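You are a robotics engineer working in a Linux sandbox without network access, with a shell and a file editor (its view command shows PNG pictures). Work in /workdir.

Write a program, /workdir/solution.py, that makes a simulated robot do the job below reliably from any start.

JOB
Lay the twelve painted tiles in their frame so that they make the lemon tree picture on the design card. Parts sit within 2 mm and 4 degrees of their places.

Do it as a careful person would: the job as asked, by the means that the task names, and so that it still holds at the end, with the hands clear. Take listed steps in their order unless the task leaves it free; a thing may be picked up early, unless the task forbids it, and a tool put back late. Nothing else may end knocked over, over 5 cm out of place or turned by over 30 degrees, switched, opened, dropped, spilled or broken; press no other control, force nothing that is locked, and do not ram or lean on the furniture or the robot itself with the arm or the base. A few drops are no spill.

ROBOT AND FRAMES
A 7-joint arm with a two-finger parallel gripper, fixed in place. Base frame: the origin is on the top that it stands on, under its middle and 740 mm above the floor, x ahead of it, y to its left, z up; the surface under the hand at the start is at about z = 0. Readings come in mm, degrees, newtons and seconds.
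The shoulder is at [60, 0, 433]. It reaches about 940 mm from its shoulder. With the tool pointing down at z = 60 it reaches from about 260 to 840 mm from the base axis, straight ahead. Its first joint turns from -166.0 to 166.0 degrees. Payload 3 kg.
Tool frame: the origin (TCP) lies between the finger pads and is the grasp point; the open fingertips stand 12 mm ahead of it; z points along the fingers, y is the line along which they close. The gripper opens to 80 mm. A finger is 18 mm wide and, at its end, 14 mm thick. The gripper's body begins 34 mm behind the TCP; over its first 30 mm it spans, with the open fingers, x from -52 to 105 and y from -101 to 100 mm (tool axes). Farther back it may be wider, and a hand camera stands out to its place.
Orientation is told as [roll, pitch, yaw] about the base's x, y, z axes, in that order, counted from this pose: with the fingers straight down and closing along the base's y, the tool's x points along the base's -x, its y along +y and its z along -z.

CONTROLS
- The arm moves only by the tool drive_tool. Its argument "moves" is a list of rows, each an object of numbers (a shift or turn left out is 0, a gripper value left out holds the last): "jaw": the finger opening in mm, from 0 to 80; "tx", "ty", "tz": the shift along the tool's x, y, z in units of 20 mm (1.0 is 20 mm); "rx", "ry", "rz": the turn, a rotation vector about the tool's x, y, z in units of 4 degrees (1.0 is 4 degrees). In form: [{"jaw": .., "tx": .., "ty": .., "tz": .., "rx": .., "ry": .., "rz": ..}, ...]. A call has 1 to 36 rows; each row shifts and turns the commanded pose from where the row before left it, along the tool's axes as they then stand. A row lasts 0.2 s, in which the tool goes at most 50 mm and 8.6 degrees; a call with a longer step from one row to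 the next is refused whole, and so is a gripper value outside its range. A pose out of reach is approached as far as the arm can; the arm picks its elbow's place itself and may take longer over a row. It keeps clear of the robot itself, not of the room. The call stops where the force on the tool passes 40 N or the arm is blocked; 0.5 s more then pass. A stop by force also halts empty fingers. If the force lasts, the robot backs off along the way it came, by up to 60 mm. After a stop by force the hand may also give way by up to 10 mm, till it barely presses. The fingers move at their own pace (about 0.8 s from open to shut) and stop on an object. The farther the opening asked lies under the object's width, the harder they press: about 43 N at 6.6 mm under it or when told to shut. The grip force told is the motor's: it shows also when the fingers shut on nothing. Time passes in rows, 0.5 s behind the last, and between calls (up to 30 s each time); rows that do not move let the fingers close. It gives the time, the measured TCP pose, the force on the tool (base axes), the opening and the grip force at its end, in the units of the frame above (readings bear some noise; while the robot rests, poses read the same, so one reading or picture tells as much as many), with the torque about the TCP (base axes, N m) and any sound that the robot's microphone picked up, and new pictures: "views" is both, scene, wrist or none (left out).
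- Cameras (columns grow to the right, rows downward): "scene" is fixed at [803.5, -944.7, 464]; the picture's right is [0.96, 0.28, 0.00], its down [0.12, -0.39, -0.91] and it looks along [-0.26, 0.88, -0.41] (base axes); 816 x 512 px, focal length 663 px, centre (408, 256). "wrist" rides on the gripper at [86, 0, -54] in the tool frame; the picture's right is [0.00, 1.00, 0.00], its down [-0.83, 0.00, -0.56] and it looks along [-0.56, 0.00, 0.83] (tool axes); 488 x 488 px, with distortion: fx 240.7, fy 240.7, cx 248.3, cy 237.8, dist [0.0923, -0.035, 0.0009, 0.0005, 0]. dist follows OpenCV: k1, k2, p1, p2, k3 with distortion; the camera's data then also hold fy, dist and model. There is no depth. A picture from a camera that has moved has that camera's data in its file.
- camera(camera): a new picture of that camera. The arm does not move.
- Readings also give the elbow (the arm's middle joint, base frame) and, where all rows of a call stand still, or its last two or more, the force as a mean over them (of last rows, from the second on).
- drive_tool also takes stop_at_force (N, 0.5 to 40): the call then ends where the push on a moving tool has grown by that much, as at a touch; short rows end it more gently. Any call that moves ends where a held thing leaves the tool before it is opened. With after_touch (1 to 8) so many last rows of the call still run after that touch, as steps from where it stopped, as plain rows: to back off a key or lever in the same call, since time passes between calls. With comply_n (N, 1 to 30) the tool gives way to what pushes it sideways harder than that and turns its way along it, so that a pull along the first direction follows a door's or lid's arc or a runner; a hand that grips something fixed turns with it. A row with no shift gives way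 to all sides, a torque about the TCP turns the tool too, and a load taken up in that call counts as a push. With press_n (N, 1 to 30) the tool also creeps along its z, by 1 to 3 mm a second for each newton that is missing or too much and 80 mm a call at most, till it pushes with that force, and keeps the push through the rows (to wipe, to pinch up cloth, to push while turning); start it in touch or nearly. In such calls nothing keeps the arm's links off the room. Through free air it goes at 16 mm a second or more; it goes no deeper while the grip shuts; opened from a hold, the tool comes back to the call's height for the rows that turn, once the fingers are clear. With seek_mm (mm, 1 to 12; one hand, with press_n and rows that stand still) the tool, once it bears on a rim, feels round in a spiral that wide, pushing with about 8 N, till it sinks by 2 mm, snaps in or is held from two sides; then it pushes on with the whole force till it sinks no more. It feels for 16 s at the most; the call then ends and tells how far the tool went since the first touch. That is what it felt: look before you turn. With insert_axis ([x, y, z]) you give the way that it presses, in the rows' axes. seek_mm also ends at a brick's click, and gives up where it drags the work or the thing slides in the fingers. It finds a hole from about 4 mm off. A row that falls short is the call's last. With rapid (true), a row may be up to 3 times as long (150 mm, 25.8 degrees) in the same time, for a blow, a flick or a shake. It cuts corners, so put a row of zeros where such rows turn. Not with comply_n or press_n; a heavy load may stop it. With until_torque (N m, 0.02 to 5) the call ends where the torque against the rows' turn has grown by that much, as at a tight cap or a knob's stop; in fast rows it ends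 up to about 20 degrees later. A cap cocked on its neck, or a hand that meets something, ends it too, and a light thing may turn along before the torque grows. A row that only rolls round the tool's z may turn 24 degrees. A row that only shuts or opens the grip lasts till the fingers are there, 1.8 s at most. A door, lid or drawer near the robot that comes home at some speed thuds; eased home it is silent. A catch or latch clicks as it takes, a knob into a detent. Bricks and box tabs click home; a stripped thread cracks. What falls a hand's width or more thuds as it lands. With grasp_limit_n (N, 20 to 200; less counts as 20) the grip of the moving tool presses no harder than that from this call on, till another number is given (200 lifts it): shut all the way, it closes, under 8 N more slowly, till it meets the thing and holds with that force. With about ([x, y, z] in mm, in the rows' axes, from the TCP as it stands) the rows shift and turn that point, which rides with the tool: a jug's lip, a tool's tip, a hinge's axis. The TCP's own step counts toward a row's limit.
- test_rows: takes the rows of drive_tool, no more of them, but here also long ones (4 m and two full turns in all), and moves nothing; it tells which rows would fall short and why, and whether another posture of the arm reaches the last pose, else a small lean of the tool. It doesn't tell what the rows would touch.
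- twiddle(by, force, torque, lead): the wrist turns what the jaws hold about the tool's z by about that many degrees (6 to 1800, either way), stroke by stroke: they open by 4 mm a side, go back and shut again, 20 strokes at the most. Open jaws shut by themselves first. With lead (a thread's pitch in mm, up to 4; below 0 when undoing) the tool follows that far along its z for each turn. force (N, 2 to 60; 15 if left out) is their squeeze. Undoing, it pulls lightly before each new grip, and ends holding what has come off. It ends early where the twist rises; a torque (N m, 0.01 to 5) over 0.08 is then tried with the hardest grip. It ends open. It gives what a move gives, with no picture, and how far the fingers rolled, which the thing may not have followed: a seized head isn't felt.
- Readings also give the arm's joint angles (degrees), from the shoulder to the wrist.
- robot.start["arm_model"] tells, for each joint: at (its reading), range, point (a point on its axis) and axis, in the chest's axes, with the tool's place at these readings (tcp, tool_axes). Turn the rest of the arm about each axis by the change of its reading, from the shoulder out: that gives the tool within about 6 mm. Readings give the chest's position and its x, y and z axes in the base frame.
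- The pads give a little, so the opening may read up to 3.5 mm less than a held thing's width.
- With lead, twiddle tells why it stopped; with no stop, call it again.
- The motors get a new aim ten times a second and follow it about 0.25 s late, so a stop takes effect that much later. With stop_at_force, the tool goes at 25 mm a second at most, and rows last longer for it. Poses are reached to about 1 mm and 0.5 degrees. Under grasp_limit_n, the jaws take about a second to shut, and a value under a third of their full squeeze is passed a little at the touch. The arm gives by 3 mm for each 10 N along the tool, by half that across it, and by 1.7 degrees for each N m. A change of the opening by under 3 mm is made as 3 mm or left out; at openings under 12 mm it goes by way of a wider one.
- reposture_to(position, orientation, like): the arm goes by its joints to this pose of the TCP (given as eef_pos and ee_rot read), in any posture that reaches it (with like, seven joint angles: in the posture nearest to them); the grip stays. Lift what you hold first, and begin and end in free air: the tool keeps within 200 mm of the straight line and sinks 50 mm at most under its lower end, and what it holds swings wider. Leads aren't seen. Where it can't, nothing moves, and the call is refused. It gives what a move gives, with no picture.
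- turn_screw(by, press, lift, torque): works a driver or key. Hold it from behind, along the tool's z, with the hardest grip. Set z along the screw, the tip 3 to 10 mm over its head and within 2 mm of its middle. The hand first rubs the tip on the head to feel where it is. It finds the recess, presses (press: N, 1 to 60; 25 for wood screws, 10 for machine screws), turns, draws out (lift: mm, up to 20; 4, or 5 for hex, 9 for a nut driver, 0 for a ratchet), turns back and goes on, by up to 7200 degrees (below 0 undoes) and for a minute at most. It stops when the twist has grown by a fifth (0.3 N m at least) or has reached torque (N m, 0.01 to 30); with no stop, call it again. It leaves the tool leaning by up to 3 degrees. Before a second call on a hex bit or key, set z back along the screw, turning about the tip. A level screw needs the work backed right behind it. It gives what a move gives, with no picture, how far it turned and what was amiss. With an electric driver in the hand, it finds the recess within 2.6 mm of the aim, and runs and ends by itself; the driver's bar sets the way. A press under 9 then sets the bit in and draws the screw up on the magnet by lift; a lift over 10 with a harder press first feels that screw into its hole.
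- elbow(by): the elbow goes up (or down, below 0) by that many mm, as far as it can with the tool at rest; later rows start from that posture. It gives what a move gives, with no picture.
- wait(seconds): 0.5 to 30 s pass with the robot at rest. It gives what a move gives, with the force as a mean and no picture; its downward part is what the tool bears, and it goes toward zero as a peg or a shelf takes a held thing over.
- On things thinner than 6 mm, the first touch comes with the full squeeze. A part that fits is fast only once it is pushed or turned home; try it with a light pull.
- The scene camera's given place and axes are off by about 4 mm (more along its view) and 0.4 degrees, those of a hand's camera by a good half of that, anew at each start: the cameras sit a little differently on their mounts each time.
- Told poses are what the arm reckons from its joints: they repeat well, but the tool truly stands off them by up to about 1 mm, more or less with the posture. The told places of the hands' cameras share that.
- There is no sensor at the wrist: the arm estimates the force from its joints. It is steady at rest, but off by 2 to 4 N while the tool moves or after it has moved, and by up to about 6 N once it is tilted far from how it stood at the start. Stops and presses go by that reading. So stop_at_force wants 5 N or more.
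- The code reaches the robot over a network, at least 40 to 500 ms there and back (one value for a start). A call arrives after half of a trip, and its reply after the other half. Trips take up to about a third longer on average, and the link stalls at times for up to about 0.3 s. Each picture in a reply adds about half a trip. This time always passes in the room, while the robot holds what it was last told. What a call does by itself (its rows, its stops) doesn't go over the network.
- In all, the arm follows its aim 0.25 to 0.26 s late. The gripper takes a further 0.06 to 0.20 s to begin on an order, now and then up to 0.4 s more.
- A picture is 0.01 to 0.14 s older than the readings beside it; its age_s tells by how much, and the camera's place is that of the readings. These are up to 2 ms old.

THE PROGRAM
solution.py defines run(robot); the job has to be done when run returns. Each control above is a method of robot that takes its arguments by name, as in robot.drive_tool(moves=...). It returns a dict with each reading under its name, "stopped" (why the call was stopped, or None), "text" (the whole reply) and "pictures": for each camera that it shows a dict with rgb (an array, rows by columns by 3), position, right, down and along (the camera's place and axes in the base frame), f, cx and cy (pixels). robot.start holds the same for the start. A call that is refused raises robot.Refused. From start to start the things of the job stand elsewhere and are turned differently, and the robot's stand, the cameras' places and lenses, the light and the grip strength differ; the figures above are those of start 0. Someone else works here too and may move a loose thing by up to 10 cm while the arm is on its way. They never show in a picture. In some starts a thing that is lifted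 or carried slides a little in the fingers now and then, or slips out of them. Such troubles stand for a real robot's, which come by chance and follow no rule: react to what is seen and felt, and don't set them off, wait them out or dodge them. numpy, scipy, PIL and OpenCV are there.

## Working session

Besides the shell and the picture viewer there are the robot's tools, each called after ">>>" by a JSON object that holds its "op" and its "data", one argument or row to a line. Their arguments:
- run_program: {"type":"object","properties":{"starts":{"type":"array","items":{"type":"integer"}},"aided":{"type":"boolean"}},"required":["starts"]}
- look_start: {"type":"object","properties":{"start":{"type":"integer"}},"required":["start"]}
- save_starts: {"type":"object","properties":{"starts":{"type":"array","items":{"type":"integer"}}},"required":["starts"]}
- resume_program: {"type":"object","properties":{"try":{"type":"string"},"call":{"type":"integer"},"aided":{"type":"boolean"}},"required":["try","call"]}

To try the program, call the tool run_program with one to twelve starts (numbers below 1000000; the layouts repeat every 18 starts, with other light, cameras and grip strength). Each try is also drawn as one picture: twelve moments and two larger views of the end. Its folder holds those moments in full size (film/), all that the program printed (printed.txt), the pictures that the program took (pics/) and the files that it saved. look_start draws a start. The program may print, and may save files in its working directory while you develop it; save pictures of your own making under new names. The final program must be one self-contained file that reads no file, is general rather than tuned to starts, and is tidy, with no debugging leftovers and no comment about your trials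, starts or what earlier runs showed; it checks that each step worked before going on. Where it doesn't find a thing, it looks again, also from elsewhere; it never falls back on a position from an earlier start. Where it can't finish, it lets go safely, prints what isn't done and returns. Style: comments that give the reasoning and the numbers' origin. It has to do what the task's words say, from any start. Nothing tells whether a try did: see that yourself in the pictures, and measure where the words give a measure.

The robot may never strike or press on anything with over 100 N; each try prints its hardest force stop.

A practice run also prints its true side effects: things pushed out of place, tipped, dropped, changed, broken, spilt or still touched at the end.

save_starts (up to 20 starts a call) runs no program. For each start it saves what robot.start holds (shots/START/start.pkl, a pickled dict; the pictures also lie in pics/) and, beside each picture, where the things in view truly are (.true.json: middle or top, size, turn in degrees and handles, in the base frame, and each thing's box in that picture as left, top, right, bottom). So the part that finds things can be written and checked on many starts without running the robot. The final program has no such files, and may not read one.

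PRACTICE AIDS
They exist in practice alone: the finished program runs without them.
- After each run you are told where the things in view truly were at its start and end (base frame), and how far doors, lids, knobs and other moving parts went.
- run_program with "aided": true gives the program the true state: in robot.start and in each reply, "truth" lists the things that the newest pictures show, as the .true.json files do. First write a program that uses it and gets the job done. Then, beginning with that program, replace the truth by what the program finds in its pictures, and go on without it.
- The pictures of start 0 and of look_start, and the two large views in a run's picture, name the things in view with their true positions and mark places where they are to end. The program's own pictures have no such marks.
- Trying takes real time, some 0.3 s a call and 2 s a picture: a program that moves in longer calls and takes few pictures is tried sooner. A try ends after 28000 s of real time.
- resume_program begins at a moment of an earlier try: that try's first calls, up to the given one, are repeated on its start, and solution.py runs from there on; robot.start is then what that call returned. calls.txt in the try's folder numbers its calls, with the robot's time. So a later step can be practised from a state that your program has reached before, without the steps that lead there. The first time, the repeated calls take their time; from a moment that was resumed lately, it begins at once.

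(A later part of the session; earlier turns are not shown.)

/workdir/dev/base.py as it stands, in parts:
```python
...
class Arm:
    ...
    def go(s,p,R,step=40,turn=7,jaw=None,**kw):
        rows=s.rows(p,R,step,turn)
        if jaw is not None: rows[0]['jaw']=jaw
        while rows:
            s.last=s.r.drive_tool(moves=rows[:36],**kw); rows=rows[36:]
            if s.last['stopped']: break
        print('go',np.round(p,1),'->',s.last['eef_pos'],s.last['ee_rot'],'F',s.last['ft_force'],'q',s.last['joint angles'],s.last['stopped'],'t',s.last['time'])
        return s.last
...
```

View /workdir/dev/t.png

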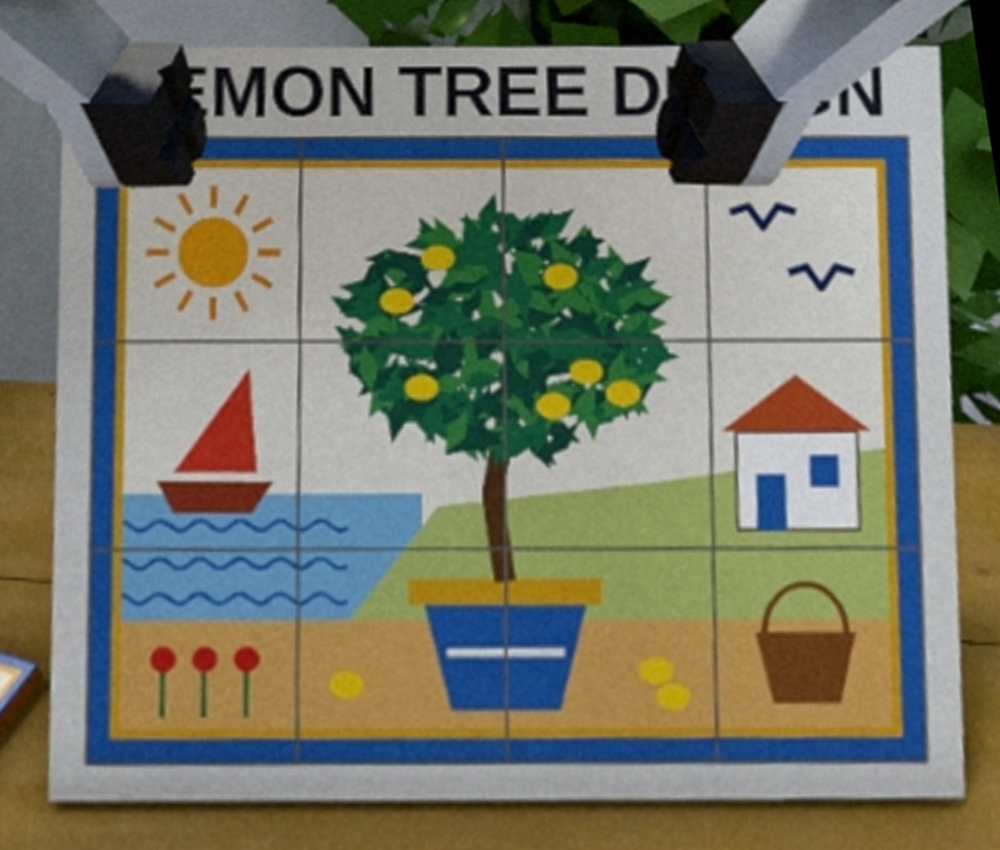

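```bash
cd /workdir; mkdir -p src; cat > src/a_head.py <<'E'
"""Lay twelve painted tiles in their frame as the design card shows them.

The picture is read off the card with the hand camera and cut into twelve cells. The cells
tell which tile is which and which way up it lies. A tile is taken by the top few millimetres
of its sides, so that it is already in its pocket when the fingertips come level with its
neighbours. One picture over the pocket measures both the held tile and the frame, so the
camera's and the arm's errors cancel. Each tile is looked at again once it is let go.

Lengths are in mm, angles in degrees. A pose is [x, y, z, roll, pitch, yaw] in the base frame.
The hand's own axes have z up when the fingers point down; its camera is then on the -x side.
"""
import itertools

import cv2
import numpy as np
from scipy.spatial.transform import Rotation

# Tiles, measured in hand camera pictures. Their pose is that of the middle of the painted face.
TILE = 54.0
TILE_THICK = 12.7           # they differ a little, from 12.0 to 13.4

# The frame. Its pose is that of the middle of the lattice's top. The widths come from
# hand camera pictures, the heights from touching floor, ribs and rim with a fingertip.
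COLUMNS, ROWS = 4, 3
PITCH = 58.0
POCKET = 55.5               # so a tile has 0.75 mm of play to each side
LINING = (238.0, 180.0)     # the grey lattice, out to the wooden rim
FRAME = (266.0, 208.0)
FLOOR_Z, RIB_Z, RIM_Z = 12.0, 18.0, 20.0
SEATED_Z = FLOOR_Z + TILE_THICK
CELLS = range(COLUMNS * ROWS)   # numbered row by row from the picture's top left

# The card, measured in hand camera pictures. Its pose is that of the middle of its picture.
CARD_LEAN = 60.0
CARD_MIDDLE_Z = 124.0
CARD_CELL = 82.0
CARD_BORDER = 9.0           # width of the picture's blue border
CARD_WIDTH, CARD_DEPTH, CARD_HEIGHT = 360.0, 193.0, 265.0

# The hand, from the robot's description.
TIP = 12.0                  # fingertips under the TCP
CAMERA = np.array([-86.0, 0.0, 54.0])
CAMERA_LEAN = 34.0          # with the hand pitched by this the camera looks straight down
TOOL_AXES = np.diag([-1.0, 1.0, -1.0])      # the tool's axes in the hand's
SHOULDER = np.array([60.0, 0.0, 433.0])
UP = np.array([0.0, 0.0, 1.0])


# ---------------------------------------------------------------------------------------------
# Poses and fitting
# ---------------------------------------------------------------------------------------------

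def level(x, y, z, yaw):
    return np.array([x, y, z, 0.0, 0.0, yaw])


def axes(pose):
    """The axes of one pose or of many, as matrix columns."""
    return Rotation.from_euler("xyz", np.asarray(pose, float)[..., 3:], degrees=True).as_matrix()


def to_base(pose, points):
    return np.asarray(points, float) @ axes(pose).T + pose[:3]


def to_local(pose, points):
    return (np.asarray(points, float) - pose[:3]) @ axes(pose)


def wrap(angle, period=360.0):
    return (angle + period / 2) % period - period / 2


def pose_of(position, matrix, yaw_near=0.0):
    roll, pitch, yaw = Rotation.from_matrix(matrix).as_euler("xyz", degrees=True)
    return np.array([*position, roll, pitch, yaw_near + wrap(yaw - yaw_near)])


def compose(outer, inner):
    """The base pose of something whose pose is given in the axes of outer."""
    return pose_of(to_base(outer, inner[:3]), axes(outer) @ axes(inner), outer[5] + inner[5])


def relative(outer, pose):
    """A base pose told in the axes of outer."""
    return pose_of(to_local(outer, pose[:3]), axes(outer).T @ axes(pose), pose[5] - outer[5])


def shifted(pose, by):
    return pose + np.r_[by, 0.0, 0.0, 0.0]


def raised(pose, by):
    return shifted(pose, UP * by)


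def heading(yaw):
    return np.array([np.cos(np.radians(yaw)), np.sin(np.radians(yaw)), 0.0])


def bearing(point):
    """The direction in which the arm reaches for a point."""
    point = np.asarray(point)
    return np.degrees(np.arctan2(point[..., 1], point[..., 0] - SHOULDER[0]))


def apart(a, b):
    return float(np.hypot(a[0] - b[0], a[1] - b[1]))


def slope(pose):
    return float(np.degrees(np.arccos(np.clip(axes(pose)[2, 2], -1.0, 1.0))))


def corners(low, high):
    return np.array(list(itertools.product(*zip(low, high))), float)


def grid(width, height, step):
    """Points of a centred rectangle in the xy plane, laid out like the pixels of a picture."""
    nx, ny = round(width / step), round(height / step)
    x, y = np.meshgrid((np.arange(nx) - (nx - 1) / 2) * step, ((ny - 1) / 2 - np.arange(ny)) * step)
    return np.stack([x, y, np.zeros_like(x)], -1)


def cell_middle(cell, pitch=PITCH):
    row, column = divmod(cell, COLUMNS)
    return np.array([column - (COLUMNS - 1) / 2, (ROWS - 1) / 2 - row, 0.0]) * pitch


def fit(residuals, start, spread, expected=None, rounds=6, step=0.2):
    """Gauss-Newton fit of residuals that are scaled to about 1, with outliers weighed down.

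    Each parameter is drawn to its expected value as if that were known within its spread;
    a spread of 0 holds it where it is.
    """
    x = np.array(start, float)
    expected = x.copy() if expected is None else np.asarray(expected, float)
    spread = np.asarray(spread, float)
    free = np.flatnonzero(spread)
    pull = 1.0 / spread[free] ** 2
    for _ in range(rounds):
        error = residuals(x)
        slopes = np.stack([residuals(x + step * np.eye(len(x))[i]) - error for i in free], 1) / step
        weighed = slopes / (1.0 + (error[:, None] / 2.0) ** 2)
        change = np.linalg.solve(weighed.T @ slopes + np.diag(pull),
                                 -weighed.T @ error - pull * (x - expected)[free])
        x[free] += change
        if np.abs(change).max() < 0.02:
            break
    return x


E
cat > src/b_vision.py <<'E'
# ---------------------------------------------------------------------------------------------
# Pictures
# ---------------------------------------------------------------------------------------------

def finger_hulls(jaw):
    """Pad and stem of both fingers in the hand's axes, each as the corners of a convex piece."""
    half = jaw / 2
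    pad = corners((-10, half - 1, -TIP), (10, half + 15, 12))
    stem = np.r_[corners((-10, half + 5, 8), (10, half + 16, 12)),
                 corners((-12, half, 26), (12, half + 28, 40))]
    return [piece * [1, side, 1] for piece in (pad, stem) for side in (1, -1)]


class View:
    """A picture with its camera. For the hand's camera, hand is the hand's pose at that time."""

    def __init__(self, picture, mount=np.zeros(6), hand=None, jaw=80.0):
        self.rgb = picture["rgb"].astype(np.float32)
        self.lens = picture
        self.hand = hand
        self.remount(mount)
        self.open = np.ones(self.rgb.shape[:2], np.uint8)
        if hand is not None:
            # The hand's body fills the picture's lower edge, and its fingers stand in the way.
            body = self.project(to_base(hand, (-22.0, 0.0, 34.0)))
            self.open[int(body[1]) - 8:] = 0
            for piece in finger_hulls(jaw):
                self.cover(to_base(hand, piece), 3)

    def remount(self, mount):
        """Correct the told place of the camera by a small pose in the camera's own axes."""
        told = np.stack([self.lens["right"], self.lens["down"], self.lens["along"]], 1)
        self.origin = np.asarray(self.lens["position"]) + told @ mount[:3]
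        self.axes = told @ axes(mount)

    def project(self, points):
        """Pixels of base points; far outside the picture for points that the lens cannot see."""
        local = (np.asarray(points, float) - self.origin) @ self.axes
        depth = np.maximum(local[..., 2], 1.0)
        x, y = local[..., 0] / depth, local[..., 1] / depth
        r2 = x * x + y * y
        if "dist" in self.lens:
            k1, k2, p1, p2, k3 = self.lens["dist"]
            r2 = np.minimum(r2, 2.2)    # the polynomial folds back beyond the picture's corners
            gain = 1 + r2 * (k1 + r2 * (k2 + r2 * k3))
            x, y = (x * gain + 2 * p1 * x * y + p2 * (r2 + 2 * x * x),
                    y * gain + 2 * p2 * x * y + p1 * (r2 + 2 * y * y))
        pixels = np.stack([self.lens["cx"] + self.lens["f"] * x,
                           self.lens["cy"] + self.lens.get("fy", self.lens["f"]) * y], -1)
        return np.where(local[..., 2:] > 1.0, np.clip(pixels, -2000, 3000), -2000)

    def ray(self, pixel):
        """Direction through a pixel, without the distortion: good enough for a first guess."""
        x, y = (np.asarray(pixel) - (self.lens["cx"], self.lens["cy"])) / self.lens["f"]
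        return self.axes @ (x, y, 1.0)

    def cover(self, hull, margin):
        """Leave out of all later measuring what a convex thing hides."""
        outline = cv2.convexHull(np.round(self.project(hull)).astype(np.int32))
        cv2.fillConvexPoly(self.open, outline, 0)
        cv2.polylines(self.open, [outline], True, 0, 2 * margin)

    def sample(self, points, image=None):
        """Values of the picture (or an image made of it) at a 2-D array of base points,
        and which of the points are in sight."""
        pixels = self.project(points).astype(np.float32)
        values = cv2.remap(self.rgb if image is None else image, pixels, None, cv2.INTER_LINEAR,
                           borderMode=cv2.BORDER_REPLICATE)
        return values, cv2.remap(self.open, pixels, None, cv2.INTER_NEAREST) > 0


def blur(image, sigma):
    return cv2.GaussianBlur(image, (0, 0), sigma, borderType=cv2.BORDER_REFLECT)


class Edges:
    """Where a picture shows the edges of a flat model.

    Each model point has a normal in the model's xy plane along which the image gets brighter.
    The steepest rise within reach of the point is taken, if it is at least least per mm.
    """

    def __init__(self, view, image, pose, points, normals, reach, least):
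        self.view = view
        along = np.cross(UP, normals)
        offsets = np.linspace(-reach, reach, 25)
        across = points[:, None] + offsets[:, None] * normals[:, None]
        strips = [view.sample(to_base(pose, across + t * along[:, None]), image)
                  for t in (-3.0, -1.5, 0.0, 1.5, 3.0)]
        rise = np.gradient(np.mean([values for values, _ in strips], 0), offsets, axis=1)
        rise = cv2.blur(rise, (5, 1), borderType=cv2.BORDER_REPLICATE)
        top = np.clip(rise.argmax(1), 1, len(offsets) - 2)
        before, peak, after = (rise[np.arange(len(top)), top + i] for i in (-1, 0, 1))
        self.in_sight = np.all([seen for _, seen in strips], (0, 2))
        self.found = self.in_sight & (peak > least) & (peak >= before) & (peak >= after)
        between = 0.5 * (before - after) / np.minimum(before - 2 * peak + after, -1e-6)
        spot = points + (offsets[top] + between * (offsets[1] - offsets[0]))[:, None] * normals
        self.points = points[self.found]
        self.pixels = view.project(to_base(pose, spot[self.found]))
        tangent = view.project(to_base(pose, (spot + along)[self.found])) - self.pixels
        self.normals = tangent[:, ::-1] * (1, -1) / np.linalg.norm(tangent, axis=1)[:, None]

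    def misses(self, pose):
        """How many pixels each found edge lies off the model at this pose."""
        return ((self.view.project(to_base(pose, self.points)) - self.pixels) * self.normals).sum(1)


def outline(width, height, spacing, short=6.0):
    """Points along the sides of a centred rectangle, short of its corners, and outward normals."""
    points, normals = [], []
    for normal, depth, length in (((1, 0, 0), width, height), ((-1, 0, 0), width, height),
                                  ((0, 1, 0), height, width), ((0, -1, 0), height, width)):
        for t in np.linspace(short - length / 2, length / 2 - short, round(length / spacing)):
            points.append(np.multiply(normal, depth / 2) + t * np.cross(UP, normal))
            normals.append(normal)
    return np.array(points), np.array(normals, float)


# ---------------------------------------------------------------------------------------------
# The card
# ---------------------------------------------------------------------------------------------

def card_pose(x, y, yaw):
    return np.array([x, y, CARD_MIDDLE_Z, CARD_LEAN, 0.0, yaw])


def fit_card(view, pose, spread):
    """Fit the edges of the blue border. Gives the pose and the share of the border that fits."""
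    width, height = COLUMNS * CARD_CELL, ROWS * CARD_CELL
    outer, outward = outline(width, height, 10.0, 16.0)
    points = np.r_[outer, outer - CARD_BORDER * outward]
    normals = np.r_[outward, -outward]
    red = np.ascontiguousarray(view.rgb[..., 0])    # dark in the border, bright on both sides
    expected = pose
    for reach in (9.0, 5.0, 3.0):
        edges = Edges(view, red, pose, points, normals, reach, 3.0)
        if edges.found.sum() < 20:
            return pose, 0.0
        pose = fit(lambda p: edges.misses(p) / (reach / 10), pose, spread, expected)
    return pose, np.sum(np.abs(edges.misses(pose)) < 1.5) / len(points)


def find_card(view):
    """The card's pose from its blue border, or None."""
    red, green, blue = np.moveaxis(blur(view.rgb, 0.7), -1, 0)
    mask = ((blue > 1.5 * red + 10) & (blue > 1.15 * green) & (view.open > 0)).astype(np.uint8)
    distance = cv2.distanceTransform(1 - mask, cv2.DIST_L2, 5)
    ring, _ = outline(COLUMNS * CARD_CELL - CARD_BORDER, ROWS * CARD_CELL - CARD_BORDER, 20.0)

    def off_blue(pose):
        pixels, seen = view.sample(to_base(pose, ring)[None], distance)
        return np.where(seen, pixels * np.linalg.norm(pose[:3] - view.origin) / view.lens["f"], 15.0)[0]

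    # Try the card at all distances and turns behind each of the largest blue patches.
    boxes = cv2.connectedComponentsWithStats(cv2.dilate(mask, np.ones((5, 5), np.uint8)))[2][1:]
    guesses = []
    for left, top, width, height, _ in sorted(boxes, key=lambda box: -box[2] * box[3])[:3]:
        ray = view.ray((left + width / 2, top + height / 2))
        facing = np.degrees(np.arctan2(ray[1], ray[0])) - 90
        for far, turn in itertools.product(np.geomspace(200, 2500, 48), range(-70, 71, 14)):
            guesses.append(card_pose(*(view.origin + far * ray)[:2], facing + turn))
    guesses.sort(key=lambda pose: np.minimum(off_blue(pose), 30.0).mean())
    best, best_share = None, 0.3    # the arm or the picture's edge may hide half of the border
    for guess in guesses[:6]:
        rough = fit(lambda p: off_blue(p) / 4.0, guess, (60, 60, 8, 0, 0, 20), rounds=25, step=0.5)
        pose, share = fit_card(view, rough, (30, 30, 8, 1, 0.5, 10))
        if share > best_share and abs(pose[2] - CARD_MIDDLE_Z) < 30:
            best, best_share = pose, share
    return best


# ---------------------------------------------------------------------------------------------
# The tiles
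# ---------------------------------------------------------------------------------------------

FACE_STEP = 0.75            # mm between the samples of a tile's face
FACE = grid(TILE - 3.0, TILE - 3.0, FACE_STEP)      # without the rounded edge


def read_design(view, card):
    """The twelve faces as the card shows them. A tile lacks the part of its cell in the joint."""
    faces = [view.sample(to_base(card, FACE * CARD_CELL / PITCH + cell_middle(cell, CARD_CELL)))
             for cell in CELLS]
    return [face for face, _ in faces], min(seen.mean() for _, seen in faces)


def pattern(face, seen, grain):
    """A face's detail at the scale of grain (mm), freed of its lighting and scaled to unit size."""
    weight = seen.astype(np.float32)[..., None]
    fine, broad = (blur(face * weight, sigma) / (blur(weight, sigma)[..., None] + 1e-4)
                   for sigma in (grain / FACE_STEP, 5 * grain / FACE_STEP))
    detail = ((fine - broad) / (broad.mean(-1, keepdims=True) + 20.0))[::2, ::2][seen[::2, ::2]]
    return detail.ravel() / (np.sqrt(np.mean(detail ** 2)) + 1e-6)


def fit_tile(view, face, pose, spread, grains=(2.5, 1.0), origin=None):
    """Move a tile's pose until its face fits the picture. Gives the pose and the correlation.

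    With origin, the pose is told in the axes of that pose.
    """
    def look(p):
        return view.sample(to_base(p if origin is None else compose(origin, p), FACE))

    expected, match = pose, 0.0
    for grain in grains:
        seen = look(pose)[1]
        if seen.mean() < 0.5:
            return pose, 0.0
        wanted = pattern(face, seen, grain)
        # Neighbouring samples are not independent, hence the weight well under 1 / noise.
        pose = fit(lambda p: (pattern(look(p)[0], seen, grain) - wanted) / (0.8 * grain),
                   pose, spread, expected, rounds=10, step=0.25)
        match = float(np.mean(pattern(look(pose)[0], seen, grain) * wanted))
    return pose, match


def top_view(view, middle, height, size, step):
    """The level plane at a height as seen from straight above, and where it is in sight."""
    points = grid(size, size, step / 2) + (middle[0], middle[1], height)
    image, seen = view.sample(points)
    shape = (len(points) // 2,) * 2
    return (cv2.resize(image, shape, interpolation=cv2.INTER_AREA),
            cv2.resize(seen.astype(np.float32), shape, interpolation=cv2.INTER_AREA) > 0.9)


def turned(image, yaw):
    """A top view with the direction yaw made its right, by a turn about its middle."""
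    middle = (len(image) - 1) / 2
    matrix = cv2.getRotationMatrix2D((middle, middle), -float(yaw), 1.0)
    return cv2.warpAffine(image, matrix, image.shape[1::-1], borderMode=cv2.BORDER_REPLICATE)


def window_pose(middle, height, yaw, step, image, window, row, column):
    """The pose of a window whose top left corner is at (row, column) of a turned top view."""
    x = (column + window[1] / 2 - image.shape[1] / 2) * step
    y = (image.shape[0] / 2 - row - window[0] / 2) * step
    return compose(level(middle[0], middle[1], height, yaw), level(x, y, 0.0, 0.0))


def unit_rows(patches):
    patches = patches - patches.mean((1, 2), keepdims=True)
    rows = patches.reshape(len(patches), -1)
    return rows / (np.linalg.norm(rows, axis=1, keepdims=True) + 1e-6)


def spot_tiles(view, faces, cells, middle, size, height=TILE_THICK):
    """For each of the cells, the few rough poses at which a picture looks most like its tile."""
    count = 12
    step = (TILE - 3.0) / count
    image, seen = top_view(view, middle, height, size, step)
    image = blur(image, 0.6)
    # Bare wood is of one hue, and every tile has several: only such places are worth trying.
    hue = np.log((image[..., 2] + 20) / (image[..., 0] + 20))
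    box = (count - 2, count - 2)
    varied = cv2.blur(hue ** 2, box) - cv2.blur(hue, box) ** 2 > 0.07 ** 2
    worth = (varied & (cv2.blur(seen.astype(np.float32), box) > 0.8)).astype(np.float32)
    small = [blur(cv2.resize(faces[cell], (count, count), interpolation=cv2.INTER_AREA), 0.6)
             for cell in cells]
    wanted = unit_rows(np.array([np.rot90(face, k) for face in small for k in range(4)]))
    hits = {cell: [] for cell in cells}
    for yaw in np.arange(0.0, 90.0, 10.0):
        windows = np.lib.stride_tricks.sliding_window_view(turned(image, yaw), (count, count, 3))
        inside = turned(worth, yaw)[count // 2:, count // 2:][:len(windows), :len(windows)]
        rows, columns = np.nonzero(inside > 0.5)
        if not len(rows):
            continue
        scores = np.concatenate([unit_rows(windows[rows[i:i + 4000], columns[i:i + 4000], 0]) @ wanted.T
                                 for i in range(0, len(rows), 4000)])
        for index, best in enumerate(scores.argmax(0)):
            pose = window_pose(middle, height, yaw, step, image, (count, count), rows[best], columns[best])
            pose[5] += 90.0 * (index % 4)
            hits[cells[index // 4]].append((scores[best, index], pose))
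    spots = {cell: [] for cell in cells}
    for cell in cells:
        for score, pose in sorted(hits[cell], key=lambda hit: -hit[0]):
            known = any(apart(pose, other) < 15 and abs(wrap(pose[5] - other[5])) < 45 for other in spots[cell])
            if score > 0.6 and not known and len(spots[cell]) < 4:
                spots[cell].append(pose)
    return spots


# ---------------------------------------------------------------------------------------------
# The frame
# ---------------------------------------------------------------------------------------------

def spot_frame(view, middle, size, faces):
    """The rough pose at which a picture looks most like the frame, and the correlation.

    faces maps the filled cells to their tiles' faces.
    """
    step = 4.0
    image, seen = top_view(view, middle, RIB_Z, size, step)
    # Only the contrasts count: ochre table, red-brown rim, grey lattice, as the cameras show them.
    wood = np.median(image[seen], 0) if seen.any() else np.zeros(3)
    image[~seen] = wood
    points = grid(FRAME[0] + 22, FRAME[1] + 24, 1.0)
    drawing = np.empty(points.shape, np.float32)
    drawing[:] = (120, 98, 48)
    for extent, colour in ((FRAME, (88, 56, 38)), (LINING, (135, 135, 132))):
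        drawing[np.all(np.abs(points[..., :2]) < np.divide(extent, 2), -1)] = colour
    for cell, face in faces.items():
        inside = np.all(np.abs(points - cell_middle(cell))[..., :2] < TILE / 2, -1)
        drawing[inside] = cv2.resize(face, (round(TILE),) * 2).reshape(-1, 3)
    drawing = cv2.resize(drawing, None, fx=1 / step, fy=1 / step, interpolation=cv2.INTER_AREA)

    def attempt(yaw):
        scores = cv2.matchTemplate(turned(image, yaw), drawing, cv2.TM_CCOEFF_NORMED)
        row, column = np.unravel_index(scores.argmax(), scores.shape)
        return (window_pose(middle, RIB_Z, yaw, step, image, drawing.shape, row, column),
                float(scores[row, column]))

    rough = max(map(attempt, np.arange(0, 360 if faces else 180, 6)), key=lambda hit: hit[1])[0]
    return max(map(attempt, rough[5] + np.arange(-4, 5)), key=lambda hit: hit[1])


def lattice_edges(view, pose, empty, reach):
    """The rims of the empty pockets: the ribs' tops are brighter than the walls and the floor."""
    points, outward = outline(POCKET, POCKET, 9.0, 8.0)
    return Edges(view, view.rgb.mean(-1), pose,
                 np.concatenate([points + cell_middle(cell) for cell in empty]),
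                 np.tile(outward, (len(empty), 1)), reach, 6.0)


E
cat src/a_head.py src/b_vision.py > dev/lib.py
cat > dev/t_scene.py <<'E'
import sys,time,pickle,json; sys.path.insert(0,'dev')
from lib import *
np.set_printoptions(precision=1,suppress=True,linewidth=160)
for s in range(18):
    d=pickle.load(open(f'shots/{s}/start.pkl','rb')); v=View(d['pictures']['scene'])
    T=json.load(open(f'shots/{s}/pics/000_scene.true.json'))['things']+json.load(open(f'shots/{s}/pics/000_wrist.true.json'))['things']
    t=time.time(); c=find_card(v); t1=time.time()-t
    ct=[x for x in T if x['name']=='design card']
    t=time.time(); f,sc=spot_frame(v,(350,0),1800,{}); t2=time.time()-t
    ft=T[0]
    sh=fit_card(v,c,(30,30,8,1,.5,10))[1] if c is not None else 0
    print(s,'card',c,round(sh,2),(to_local(level(*ct[0]['centre'],ct[0]['yaw']),c[:3]),round(wrap(c[5]-ct[0]['yaw']),1)) if ct else '','| frame err',f[:2]-ft['centre'][:2],round(wrap(f[5]-ft['yaw'],180),1),round(sc,2),'rel yaw',round(wrap(ft['yaw']-c[5])),'%.1f %.1f'%(t1,t2))
E
python3 dev/t_scene.py
```

```text
0 card [744.2  10.  132.9  60.1  -0.1 -40.9] 1.0 (array([  9.4, -39.5,  -0.1]), np.float64(0.1)) | frame err [-1.9  2.3] 1.0 0.65 rel yaw 87 0.3 1.9
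1 card [349.7 -82.6 135.2  60.1   0.2   3.7] 1.0  | frame err [-1.3  8. ] 0.0 0.64 rel yaw 0 0.3 1.9
2 card [423.2 519.6 126.9  60.   -0.2  -0.6] 1.0  | frame err [ 1.4 -5.7] 1.0 0.72 rel yaw 78 0.3 1.8
3 card [705.5  56.2 125.7  59.9  -0.2 -50.2] 1.0 (array([ 19.5, -32.6,  -7.3]), np.float64(-0.2)) | frame err [ 10.1 -11.1] -1.0 0.61 rel yaw -3 0.3 1.6
4 card [ 706.7  -62.3  126.8   60.1    0.3 -133.6] 1.0 (array([-10.2, -45.1,  -6.2]), np.float64(0.4)) | frame err [-2. 13.] -1.0 0.67 rel yaw -2 0.3 1.8
5 card [682.1  73.7 127.8  59.9  -0.2 -52. ] 1.0  | frame err [404.9 276.9] -54.0 0.54 rel yaw 4 0.2 1.7
6 card [612.1 129.9 133.3  60.1   0.1 -47.5] 1.0 (array([  3.7, -40.8,   0.3]), np.float64(0.5)) | frame err [-4.9  8. ] 0.0 0.64 rel yaw 99 0.3 1.9
7 card [598.   15.5 130.2  59.8   0.2 -44.2] 1.0  | frame err [-2.6  5.8] 0.0 0.7 rel yaw -77 0.3 1.8
8 card [345.3 523.1 121.2  59.7  -0.4   2.7] 1.0  | frame err [15.8 -7.4] -1.0 0.68 rel yaw -15 0.3 2.0
9 card [ 509.9 -436.7  130.    60.1    0.3  -90.8] 1.0 (array([  8.2, -32. ,  -3. ]), np.float64(0.2)) | frame err [ 7.9 -8.7] -1.0 0.62 rel yaw 6 0.3 2.0
10 card [721.    3.6 124.   59.8  -0.2 -47.1] 1.0  | frame err [ 19.4 -12.7] -1.0 0.58 rel yaw 2 0.3 2.0
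11 card [ 483.8 -464.4  135.8   60.1    0.2  -90. ] 1.0 (array([  6.4, -27.2,   2.8]), np.float64(0.0)) | frame err [199.4 682.9] 85.0 0.56 rel yaw 0 0.4 1.9
12 card [283.7 241.9 130.9  59.8  -0.2  45.4] 1.0 (array([-13.7, -34.5,  -2.1]), np.float64(0.4)) | frame err [640.7   1. ] 0.0 0.67 rel yaw 0 0.3 1.9
13 card [525.5 546.  132.1  60.1  -0.1  -3.7] 1.0 (array([  1.9, -33.9,  -0.9]), np.float64(0.3)) | frame err [-7.9  3.2] 0.0 0.69 rel yaw 73 0.3 1.9
14 card [ 515.3 -110.2  145.6   60.6    0.  -177.7] 1.0  | frame err [-19.4 -13. ] 0.0 0.71 rel yaw 173 0.3 1.9
15 card [646.7  11.4 128.5  59.7  -0.2 -44.9] 1.0  | frame err [-5.2 -8.4] 0.0 0.68 rel yaw 4 0.2 1.3
16 card [656.8 127.5 126.3  59.7  -0.1 -41.3] 1.0  | frame err [ 5.9 -7.7] -1.0 0.72 rel yaw -4 0.2 1.7
17 card [635.6 117.4 135.3  59.9   0.3 -34.9] 0.95  | frame err [-374.1  637.2] 77.0 0.56 rel yaw -96 0.3 1.8
```

```bash
cd /workdir; cat > dev/t_col.py <<'E'
import sys,time,pickle,json; sys.path.insert(0,'dev')
from lib import *
np.set_printoptions(precision=2,suppress=True,linewidth=160)
def stats(v,f,name):
    def g(pts):
        c,s=v.sample(to_base(f,pts)[None]); c=c[s]+8
        if len(c)<3: return np.zeros(5)
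        F=np.c_[np.log(c[:,0]/c[:,1]),np.log(c[:,2]/c[:,1])]
        return np.r_[np.median(F,0),np.median(c[:,1])/100]
    print(name,'rim',g(outline(252,194,5)[0]+[0,0,2]),'in',g(grid(200,150,5).reshape(-1,3)),'tab',g(outline(380,330,5)[0]-[0,0,18]))
for s in range(18):
    d=pickle.load(open(f'shots/{s}/start.pkl','rb'))
    ft=json.load(open(f'shots/{s}/pics/000_scene.true.json'))['things'][0]
    f=level(*ft['centre'][:2],18,ft['yaw'])
    v=View(d['pictures']['scene']); stats(v,spot_frame(v,f,420,{})[0],f'{s:2d} s')
    if s%2==0: stats(View(d['pictures']['wrist'],hand=np.r_[d['eef_pos'],d['ee_rot']]),f,f'{s:2d} w')
E
python3 dev/t_col.py
```

```text
 0 s rim [ 0.35 -0.37  0.7 ] in [ 0.02 -0.01  1.52] tab [ 0.21 -0.58  1.16]
 0 w rim [ 0.32 -0.33  0.7 ] in [-0.03  0.01  1.39] tab [ 0.18 -0.58  1.09]
 1 s rim [ 0.23 -0.29  0.64] in [-0.08  0.03  1.43] tab [ 0.11 -0.5   1.02]
 2 s rim [ 0.3  -0.41  0.67] in [-0.03 -0.01  1.42] tab [ 0.18 -0.64  1.08]
 2 w rim [ 0.41 -0.55  0.56] in [ 0.01 -0.04  1.34] tab [ 0.22 -0.84  1.  ]
 3 s rim [ 0.29 -0.28  0.94] in [0.02 0.   1.73] tab [ 0.22 -0.44  1.34]
 4 s rim [ 0.32 -0.4   0.85] in [ 0.02 -0.04  1.76] tab [ 0.22 -0.6   1.18]
 4 w rim [ 0.24 -0.27  0.84] in [-0.01 -0.03  1.67] tab [ 0.18 -0.59  1.25]
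 5 s rim [ 0.24 -0.34  0.96] in [-0.02 -0.06  1.59] tab [ 0.16 -0.52  1.08]
 6 s rim [ 0.29 -0.28  0.87] in [-0.    0.01  1.69] tab [ 0.19 -0.51  1.17]
 6 w rim [ 0.29 -0.32  0.94] in [-0.02 -0.    1.81] tab [ 0.2  -0.6   1.33]
 7 s rim [ 0.28 -0.36  0.78] in [-0.03  0.01  1.69] tab [ 0.16 -0.59  1.27]
 8 s rim [ 0.31 -0.45  0.87] in [ 0.01 -0.04  1.68] tab [ 0.2  -0.7   1.06]
 8 w rim [ 0.33 -0.56  0.6 ] in [0. 0. 0. 0. 0.] tab [ 0.18 -0.88  0.9 ]
 9 s rim [ 0.27 -0.21  0.85] in [-0.03  0.04  1.81] tab [ 0.16 -0.42  1.22]
10 s rim [ 0.34 -0.28  0.73] in [ 0.03 -0.01  1.44] tab [ 0.24 -0.5   1.08]
10 w rim [ 0.37 -0.37  0.68] in [ 0.02 -0.01  1.52] tab [ 0.21 -0.63  1.07]
11 s rim [ 0.28 -0.27  0.71] in [-0.03  0.01  1.54] tab [ 0.18 -0.47  1.08]
12 s rim [ 0.25 -0.22  0.86] in [-0.04 -0.    1.69] tab [ 0.16 -0.57  1.16]
12 w rim [ 0.25 -0.23  0.82] in [-0.03 -0.01  1.62] tab [ 0.16 -0.58  1.12]
13 s rim [ 0.38 -0.49  0.75] in [ 0.05 -0.08  1.59] tab [ 0.25 -0.71  1.2 ]
14 s rim [ 0.37 -0.39  0.58] in [ 0.04 -0.05  1.37] tab [ 0.25 -0.79  0.99]
14 w rim [ 0.36 -0.4   0.72] in [ 0.03 -0.03  1.6 ] tab [ 0.22 -0.68  1.2 ]
15 s rim [ 0.3  -0.44  0.79] in [-0.01 -0.04  1.51] tab [ 0.16 -0.65  1.13]
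16 s rim [ 0.27 -0.32  0.74] in [-0.05  0.02  1.56] tab [ 0.15 -0.54  1.07]
16 w rim [ 0.28 -0.34  0.75] in [-0.03  0.01  1.63] tab [ 0.16 -0.6   1.14]
17 s rim [ 0.33 -0.39  0.64] in [ 0.03 -0.05  1.66] tab [ 0.23 -0.51  1.32]
```

```bash
cd /workdir; python3 - <<'E'
s=open('src/b_vision.py').read()
i=s.index('def spot_frame'); j=s.index('def lattice_edges')
s=s[:i]+'''def spot_frame(view, middle, size, filled=()):
    """The rough pose, up to half a turn, at which a picture looks most like the frame.

    Also gives a score, which is 1 for a whole frame in plain sight and near 0 for no frame.
    """
    step = 4.0
    image, seen = top_view(view, middle, RIB_Z, size, step)
    # Log ratios to green hardly change with the light. Measured (red, blue): rim (0.3, -0.35),
    # table (0.2, -0.6), lattice (0, 0), each within about 0.08 in red and 0.2 in blue.
    red, blue = (np.log((image[..., i] + 8) / (image[..., 1] + 8)) for i in (0, 2))
    brown = np.clip((red + 0.3 * blue - 0.07) / 0.08, 0, 1) * (blue < -0.1)
    grey = np.clip((0.3 - np.abs(red) - np.abs(blue)) / 0.15, 0, 1)
    wood = (1 - brown) * (blue < -0.3) * (red > 0.03)
    kinds = (np.dstack([brown, grey, wood]) * seen[..., None]).astype(np.float32)

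    def within(points, extent):
        return np.all(np.abs(points[..., :2]) < np.divide(extent, 2), -1)

    points = grid(FRAME[0] + 38, FRAME[1] + 40, 1.0)
    whole, lining = within(points, FRAME), within(points, LINING)
    votes = np.zeros(points.shape, np.float32)
    votes[lining] = np.array([-1.0, 1.0, -1.0]) * 0.35 / lining.sum()
    for cell in filled:     # a tile may show any colour but the table's
        votes[within(points - cell_middle(cell), (PITCH, PITCH))] *= (0, 0, 1)
    votes[whole & ~lining] = np.array([1.0, -1.0, -1.0]) * 0.45 / (whole & ~lining).sum()
    votes[~whole] = np.array([0.0, -1.0, 1.0]) * 0.2 / (~whole).sum()
    votes = cv2.resize(votes, None, fx=1 / step, fy=1 / step, interpolation=cv2.INTER_AREA) * step ** 2

    def attempt(yaw):
        scores = cv2.matchTemplate(turned(kinds, yaw), votes, cv2.TM_CCORR)
        row, column = np.unravel_index(scores.argmax(), scores.shape)
        return (window_pose(middle, RIB_Z, yaw, step, kinds, votes.shape, row, column),
                float(scores[row, column]))

    rough = max(map(attempt, np.arange(0, 360 if filled else 180, 6)), key=lambda hit: hit[1])[0]
    return max(map(attempt, rough[5] + np.arange(-4, 5)), key=lambda hit: hit[1])


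'''+s[j:]
open('src/b_vision.py','w').write(s)
E
cat src/a_head.py src/b_vision.py > dev/lib.py; python3 dev/t_scene.py | cut -d'|' -f2
cat > dev/t_wr.py <<'E'
import sys,time,pickle,json; sys.path.insert(0,'dev')
import lib
from lib import *
from scipy.optimize import least_squares
np.set_printoptions(precision=2,suppress=True,linewidth=160)
def V(run,i,m=np.zeros(6)):
    d=pickle.load(open(f'runs/{run}/shot_{i:02d}.pkl','rb')); st=d['state']
    v=View(d['pic'],m,np.r_[st['eef_pos'],st['ee_rot']],st['gripper_width']); v.truth=d['truth']; return v
if __name__=='__main__':
    vs=[V('003_start0',i) for i in (0,1,2,3,5,6,8)]
    for v in vs: print(spot_frame(v,(534,-112),600))
    x=np.r_[level(534,-113,18,46),np.zeros(6),1]
    for reach in (4,2.5,1.2,1.2):
        E=[lattice_edges(v,x[:6],CELLS,reach) for v in vs]
        def res(x):
            for v in vs: v.remount(x[6:12])
            out=[]
            for e in E:
                P=e.points; e.points=P*(1+(x[12]-1)/100); out.append(e.misses(x[:6])/.3); e.points=P
            return np.concatenate(out)
        x=fit(res,x,[10,10,0,0,0,5,5,5,5,1,1,1,0],step=.05); print(x,np.median(np.abs(res(x)))*.3)
    print('free scale',fit(res,x,[10,10,0,0,0,5,5,5,5,1,1,1,2],step=.05))
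    res(x); np.save('dev/mount0.npy',x[6:12])
    for v in vs:
        e=lattice_edges(v,x[:6],CELLS,1.2); p=fit(lambda p:e.misses(p)/.3,x[:6],[5,5,5,2,2,2],step=.05)
        m=e.misses(p); ce=e.points-np.array([cell_middle(c) for c in CELLS])[np.argmin([np.abs(e.points-cell_middle(c)).max(1) for c in CELLS],0)]
        out=ce*(np.abs(ce)>27)/27.75; sc=((v.project(to_base(p,e.points+out))-v.project(to_base(p,e.points)))*e.normals).sum(1)
        facing=((to_local(p,v.origin)-e.points)*out).sum(1)<0
        print(p,len(m),np.median(np.abs(m)).round(3),'outward mm: wall visible',np.median((-m/sc)[facing]).round(2),'hidden',np.median((-m/sc)[~facing]).round(2))
    v=V('003_start0',9,x[6:12]); c=find_card(v); print(c,to_local(level(763,46,0,-41),c[:3]))
    c,sh=fit_card(v,c,(30,30,30,3,3,10)); print(c,sh)
    X=grid(400,340,.25); im,_=v.sample(to_base(c,X)); g=im[...,0]
    def steps(pr,t,thr=6):
        d=np.gradient(blur(pr[None],1.)[0])*4; return [(round(float(t[i]),1),int(d[i])) for i in range(1,len(d)-1) if abs(d[i])>thr and abs(d[i])>=abs(d[i-1]) and abs(d[i])>abs(d[i+1])]
    print(steps(g[(X[:,0,1]>-122+11)&(X[:,0,1]<-108)].mean(0),X[0,:,0]))
    print(steps(g[:,(X[0,:,0]>-34-8)&(X[0,:,0]<-34)].mean(1),X[:,0,1],12))
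E
python3 dev/t_wr.py
```

```text
 frame err [-1.9  2.3] 1.0 0.8 rel yaw 87 0.4 2.1
 frame err [-17.3   6.9] 0.0 0.6 rel yaw 0 0.4 2.1
 frame err [ 1.4 -5.7] 1.0 0.8 rel yaw 78 0.3 1.9
 frame err [11.1 -8.7] 0.0 0.8 rel yaw -3 0.3 2.1
 frame err [-2. 13.] -1.0 0.82 rel yaw -2 0.3 1.9
 frame err [-0.7  3.8] 0.0 0.73 rel yaw 4 0.3 1.9
 frame err [-8.  10.5] 0.0 0.78 rel yaw 99 0.3 2.0
 frame err [-2.2  8. ] -1.0 0.8 rel yaw -77 0.3 2.0
 frame err [15.8 -7.4] -1.0 0.79 rel yaw -15 0.4 2.1
 frame err [7.  3.3] -1.0 0.73 rel yaw 6 0.4 2.0
 frame err [16.6 -9.8] -1.0 0.8 rel yaw 2 0.4 1.9
 frame err [10. 28.] 0.0 0.69 rel yaw 0 0.4 2.0
 frame err [1.5 4.5] -1.0 0.72 rel yaw 0 0.4 2.1
 frame err [-7.9  3.2] 0.0 0.81 rel yaw 73 0.3 2.0
 frame err [-22.  -18.5] -1.0 0.73 rel yaw 173 0.3 2.0
 frame err [-5.2 -8.4] 0.0 0.8 rel yaw 4 0.3 2.2
 frame err [ 4.6 -8.3] 0.0 0.81 rel yaw -4 0.3 2.1
 frame err [-15.9  16.9] 0.0 0.72 rel yaw -96 0.4 2.2
(array([ 536.88, -114.78,   18.  ,    0.  ,    0.  ,   46.  ]), 0.792295515537262)
(array([ 534.1 , -117.66,   18.  ,    0.  ,    0.  ,   46.  ]), 0.6509603261947632)
(array([ 534.1 , -117.66,   18.  ,    0.  ,    0.  ,   46.  ]), 0.35648682713508606)
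(array([ 536.88, -114.78,   18.  ,    0.  ,    0.  ,   46.  ]), 0.6238186359405518)
(array([ 539.66, -112.  ,   18.  ,    0.  ,    0.  ,   45.  ]), 0.3879587650299072)
(array([ 531.22, -114.88,   18.  ,    0.  ,    0.  ,   46.  ]), 0.6657386422157288)
(array([ 536.88, -114.78,   18.  ,    0.  ,    0.  ,   46.  ]), 0.6607630848884583)
[ 534.25 -113.6    18.      0.      0.     46.37    1.57    1.53    2.39    0.2    -0.14    0.      1.  ] 0.2495716435865028
[ 534.24 -113.61   18.      0.      0.     46.41    1.54    1.48    2.37    0.19   -0.12   -0.03    1.  ] 0.2563733340917249
[ 534.23 -113.61   18.      0.      0.     46.41    1.55    1.44    2.34    0.18   -0.13   -0.04    1.  ] 0.27655686059861717
[ 534.23 -113.62   18.      0.      0.     46.43    1.51    1.43    2.34    0.18   -0.11   -0.05    1.  ] 0.26926370550853723
free scale [ 534.22 -113.65   18.      0.      0.     46.44    1.47    1.48    2.61    0.2    -0.11   -0.06    0.8 ]
[ 534.21 -113.64   18.12    0.46   -0.06   46.43] 259 0.208 outward mm: wall visible -0.02 hidden 0.08
[ 534.43 -113.31   18.02    0.06    0.07   46.47] 261 0.222 outward mm: wall visible -0.03 hidden -0.08
[ 534.4  -113.6    17.98    0.1     0.05   46.43] 195 0.182 outward mm: wall visible -0.04 hidden -0.08
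[ 533.9  -113.61   17.78    0.12    0.08   46.42] 249 0.157 outward mm: wall visible -0.04 hidden -0.08
[ 534.07 -113.74   18.03    0.12    0.08   46.42] 207 0.161 outward mm: wall visible -0.06 hidden -0.09
[ 534.28 -113.67   17.88    0.16    0.04   46.42] 279 0.176 outward mm: wall visible -0.03 hidden -0.05
[ 534.49 -113.94   18.04    0.17    0.07   46.41] 266 0.142 outward mm: wall visible -0.02 hidden -0.04
[743.43  21.4  127.83  59.91  -0.03 -40.97] [  1.37 -31.4  127.83]
[743.43  21.41 127.83  59.91  -0.03 -40.97] 0.8706896551724138
[(-195.4, -6), (-190.6, 12), (-178.4, 40), (-163.6, -55), (-154.6, 54), (-82.9, -28), (-80.6, 28), (-1.1, -21), (0.9, 30), (9.1, 6), (81.4, -39), (83.1, 27), (154.6, -61), (164.4, 67), (178.1, -59), (180.4, 7), (183.1, 7), (186.1, 6)]
[(159.9, 73), (151.9, -92), (148.6, 71), (131.6, 13), (123.4, -65), (113.6, 65), (110.6, 17), (80.6, -30), (78.4, 40), (75.6, -72), (60.6, 40), (55.9, -20), (50.9, 29), (47.9, -44), (34.6, 30), (30.9, -36), (26.6, 38), (17.6, -37), (8.1, 54), (-19.1, -47), (-40.1, -23), (-41.4, 24), (-113.9, -51), (-123.6, 65), (-136.6, -51), (-140.6, 20)]
```

```bash
cd /workdir; sed -i 's/^CARD_MIDDLE_Z = .*/CARD_MIDDLE_Z = 126.5/; s/^CARD_CELL = .*/CARD_CELL = 82.8/; s/^CARD_BORDER = 9.0 /CARD_BORDER = 9.4 /' src/a_head.py
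sed -i 's/points = np.r_\[outer, outer - CARD_BORDER \* outward\]/points = np.r_[outer + 0.3 * outward, outer - CARD_BORDER * outward]    # 0.3: a printed hairline/' src/b_vision.py
cat src/a_head.py src/b_vision.py > dev/lib.py
cat > dev/t_tile.py <<'E'
import sys; sys.path.insert(0,'dev')
from t_wr import *
m=np.load('dev/mount0.npy')
v=V('003_start0',9,m); c=find_card(v); c,sh=fit_card(v,c,(30,30,30,3,3,10)); print(c,sh)
faces,cov=read_design(v,c); print(cov)
T=json.load(open('shots/0/pics/000_scene.true.json'))['things'][1:13]
for v,name in ((V('003_start0',0,m),'wrist'),(View(pickle.load(open('shots/0/start.pkl','rb'))['pictures']['scene']),'scene')):
    t=time.time(); sp=spot_tiles(v,faces,list(CELLS),(534,-112),900); print(name,'spot',time.time()-t)
    t=time.time()
    for cell in CELLS:
        r=[fit_tile(v,faces[cell],p,(10,10,0,0,0,15)) for p in sp[cell]]
        r.sort(key=lambda a:-a[1])
        print(cell,[round(a[1],2) for a in r], (r[0][0][:2]-T[cell]['centre'][:2],round(wrap(r[0][0][5]-T[cell]['yaw']),1),fit_tile(v,faces[cell],r[0][0],(5,5,10,8,8,5),(1.,))[0][2:5]) if r else '')
    print(time.time()-t)
for cell,ids,k in ((9,(1,2,3,5,6),-90),(11,(10,11,12,14,15),90),(6,(19,20,21,23,24),0)):
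    for i in ids:
        v=V('004_start0',i,m)
        p,q=fit_tile(v,faces[cell],level(0,0,-8,k),(5,5,5,5,5,5),origin=v.hand); print(cell,i,p,round(q,2),v.hand[2])
f0=level(534.2,-113.6,18,46.4)
for i in (8,17,26):
    v=V('004_start0',i,m)
    occ={8:[5],17:[5,4],26:[5,4,1]}[i]
    for c in occ: v.cover(to_base(f0,corners((-27,-27,0),(27,27,7))+cell_middle(c)),2)
    e=lattice_edges(v,f0,[c for c in CELLS if c not in occ],1.5); f=fit(lambda p:e.misses(p)/.3,f0,[5,5,1,.3,.3,2],step=.05); print('frame',f,len(e.points))
    v=V('004_start0',i,m)
    for cell,c,k in list(zip((9,11,6),(5,4,1),(-90,90,0)))[:len(occ)]:
        p,q=fit_tile(v,faces[cell],level(*cell_middle(c)[:2],6.7,k),(5,5,5,5,5,5),origin=f); print('  ',cell,p-np.r_[cell_middle(c),0,0,k],round(q,2))
v=V('004_start0',10,m); p,q=fit_tile(v,faces[11],level(0,0,-8,90),(5,5,5,5,5,5),origin=v.hand)
G=grid(60,60,.125); a=v.sample(to_base(compose(v.hand,p),G))[0]
v2=V('003_start0',9,m); c=fit_card(v2,find_card(v2),(30,30,30,3,3,10))[0]; b=v2.sample(to_base(c,G*CARD_CELL/PITCH+cell_middle(11,CARD_CELL)))[0]
o=np.hstack([a,b,(a+b)/2]).astype(np.uint8)
for k in range(3): cv2.rectangle(o,(24+480*k,24),(456+480*k,456),(255,0,0),1)
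cv2.imwrite('dev/t.png',o[:,:,::-1])
E
python3 dev/t_tile.py
```

```text
[744.83  22.48 126.13  59.92  -0.01 -40.96] 0.875
0.8086072664359861
wrist spot 0.5887246131896973
0 [0.53, 0.51, 0.43, 0.43] (array([-371.83,  433.43]), np.float64(-14.1), array([16.44,  4.19, -4.71]))
1 [0.98, 0.4, 0.35, 0.31] (array([-0.98, -0.83]), np.float64(-0.4), array([ 7.04, -1.83,  0.38]))
2 [0.41, 0.38, 0.3, 0.29] (array([-502.76,  172.07]), np.float64(169.5), array([ 36.32, -10.18, -17.21]))
3 [0.49, 0.38, 0.27, 0.2] (array([-124.8 ,  -30.65]), np.float64(-86.6), array([43.6 ,  2.78, -6.96]))
4 [0.98] (array([ 0.13, -1.59]), np.float64(0.2), array([ 9.19, -0.61,  1.16]))
5 [0.98, 0.32, 0.29, 0.28] (array([-0.7 , -1.42]), np.float64(0.3), array([11.58,  0.37,  0.06]))
6 [0.99, 0.32, 0.1, 0.07] (array([-0.51, -1.24]), np.float64(0.1), array([10.51,  1.22,  0.63]))
7 [0.3] (array([122.43, -18.19]), np.float64(-62.6), array([41.14, -6.46, -7.4 ]))
8 [0.97, 0.37, 0.3, 0.25] (array([ 0.79, -1.18]), np.float64(0.5), array([11.25, -0.09, -0.18]))
9 [0.98, 0.27] (array([-0.49, -0.89]), np.float64(-0.5), array([ 9.91, -1.13,  0.15]))
10 [0.98, 0.56, 0.24, 0.2] (array([-0.43, -2.71]), np.float64(-0.4), array([13.78,  0.45,  0.59]))
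11 [0.97] (array([-0.66, -0.35]), np.float64(0.5), array([13.3 , -0.18,  0.47]))
4.908605098724365
scene spot 1.3446862697601318
0 [0.64, 0.62, 0.56, 0.49] (array([-1.03,  0.57]), np.float64(-1.6), array([31.12, -0.43,  2.17]))
1 [0.87, 0.35, 0.35, 0.34] (array([-4.02,  0.58]), np.float64(-0.3), array([13.87, -0.16, -0.34]))
2 [0.87, 0.38, 0.28, 0.22] (array([-0.53,  1.17]), np.float64(0.3), array([25.94,  0.43,  0.85]))
3 [0.5, 0.5, 0.49, 0.42] (array([151.64, 184.39]), np.float64(-76.4), array([18.18,  2.98, -2.18]))
4 [0.98, 0.42, 0.36, 0.22] (array([-2.54,  0.34]), np.float64(0.3), array([17.59, -0.29, -0.4 ]))
5 [0.98, 0.41, 0.4, 0.36] (array([-2.92,  0.63]), np.float64(0.5), array([18.17,  0.24, -0.1 ]))
6 [0.88, 0.4, 0.3, 0.16] (array([-3.88,  1.33]), np.float64(0.2), array([13.27,  0.27,  0.24]))
7 [0.89, 0.33] (array([-4.05,  2.32]), np.float64(-0.6), array([17.61, -0.42,  0.29]))
8 [0.91, 0.18, 0.17, 0.15] (array([-1.12,  2.84]), np.float64(0.6), array([21.21, -0.25,  0.4 ]))
9 [0.87, 0.34, 0.29, 0.21] (array([-3.98,  2.4 ]), np.float64(-0.3), array([19.87,  0.93, -0.52]))
10 [0.95, 0.29, 0.27, 0.23] (array([-3.79, -0.07]), np.float64(-0.4), array([16.35,  0.03, -0.06]))
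11 [0.77, 0.29] (array([-4.36,  4.13]), np.float64(0.3), array([17.54,  0.42,  0.65]))
5.331561326980591
9 1 [  2.42  -1.54  -7.93   0.85   0.34 -89.86] 0.98 20.5
9 2 [  2.27  -1.09  -7.65   0.7    0.13 -90.1 ] 0.98 70.2
9 3 [  3.7   -0.98  -9.12   1.7    0.84 -89.11] 0.97 68.5
9 5 [  1.18  -0.57  -7.89   0.4    0.48 -89.91] 0.97 50.2
9 6 [  2.22  -1.01  -8.19   1.51   0.56 -89.62] 0.97 36.6
11 10 [ 0.14 -0.07 -8.58 -0.13 -0.58 90.3 ] 0.96 21.7
11 11 [ 0.15 -0.07 -8.88 -0.04 -0.65 90.21] 0.96 70.8
11 12 [-0.14  0.05 -8.81 -0.45 -0.29 90.02] 0.97 68.5
11 14 [-0.7  -0.04 -8.1  -0.02 -0.31 90.15] 0.98 50.4
11 15 [-1.05 -0.37 -7.52  0.12 -0.31 90.08] 0.98 33.8
6 19 [-1.19 -0.4  -7.04 -0.17 -0.37  0.36] 0.97 20.7
6 20 [-0.75 -1.   -7.05 -0.1  -0.49  0.31] 0.96 69.7
6 21 [-0.96 -0.86 -7.18  0.1  -0.1   0.28] 0.97 71.3
6 23 [-1.03 -0.51 -7.24  0.29  0.02  0.34] 0.97 50.5
6 24 [-1.22 -0.83 -7.05  0.18  0.07  0.2 ] 0.97 37.3
frame [ 534.39 -113.9    17.83    0.11    0.05   46.41] 185
   9 [-0.33 -0.14  7.52  0.46 -0.17  0.18] 0.99
frame [ 534.04 -113.7    17.99   -0.06    0.05   46.36] 132
   9 [-0.28 -0.27  7.5  -0.02  0.12  0.22] 0.99
   11 [ 0.27  0.57  8.54  0.34 -0.06 -0.32] 0.98
frame [ 534.24 -113.55   17.69    0.     -0.11   46.4 ] 110
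   9 [-0.1  -0.85  7.58  0.39  0.06  0.14] 0.99
   11 [ 0.29  1.4   9.68  0.42 -1.1   0.18] 0.98
   6 [-0.15  0.05  7.8  -0.37  0.03  0.41] 0.98
```

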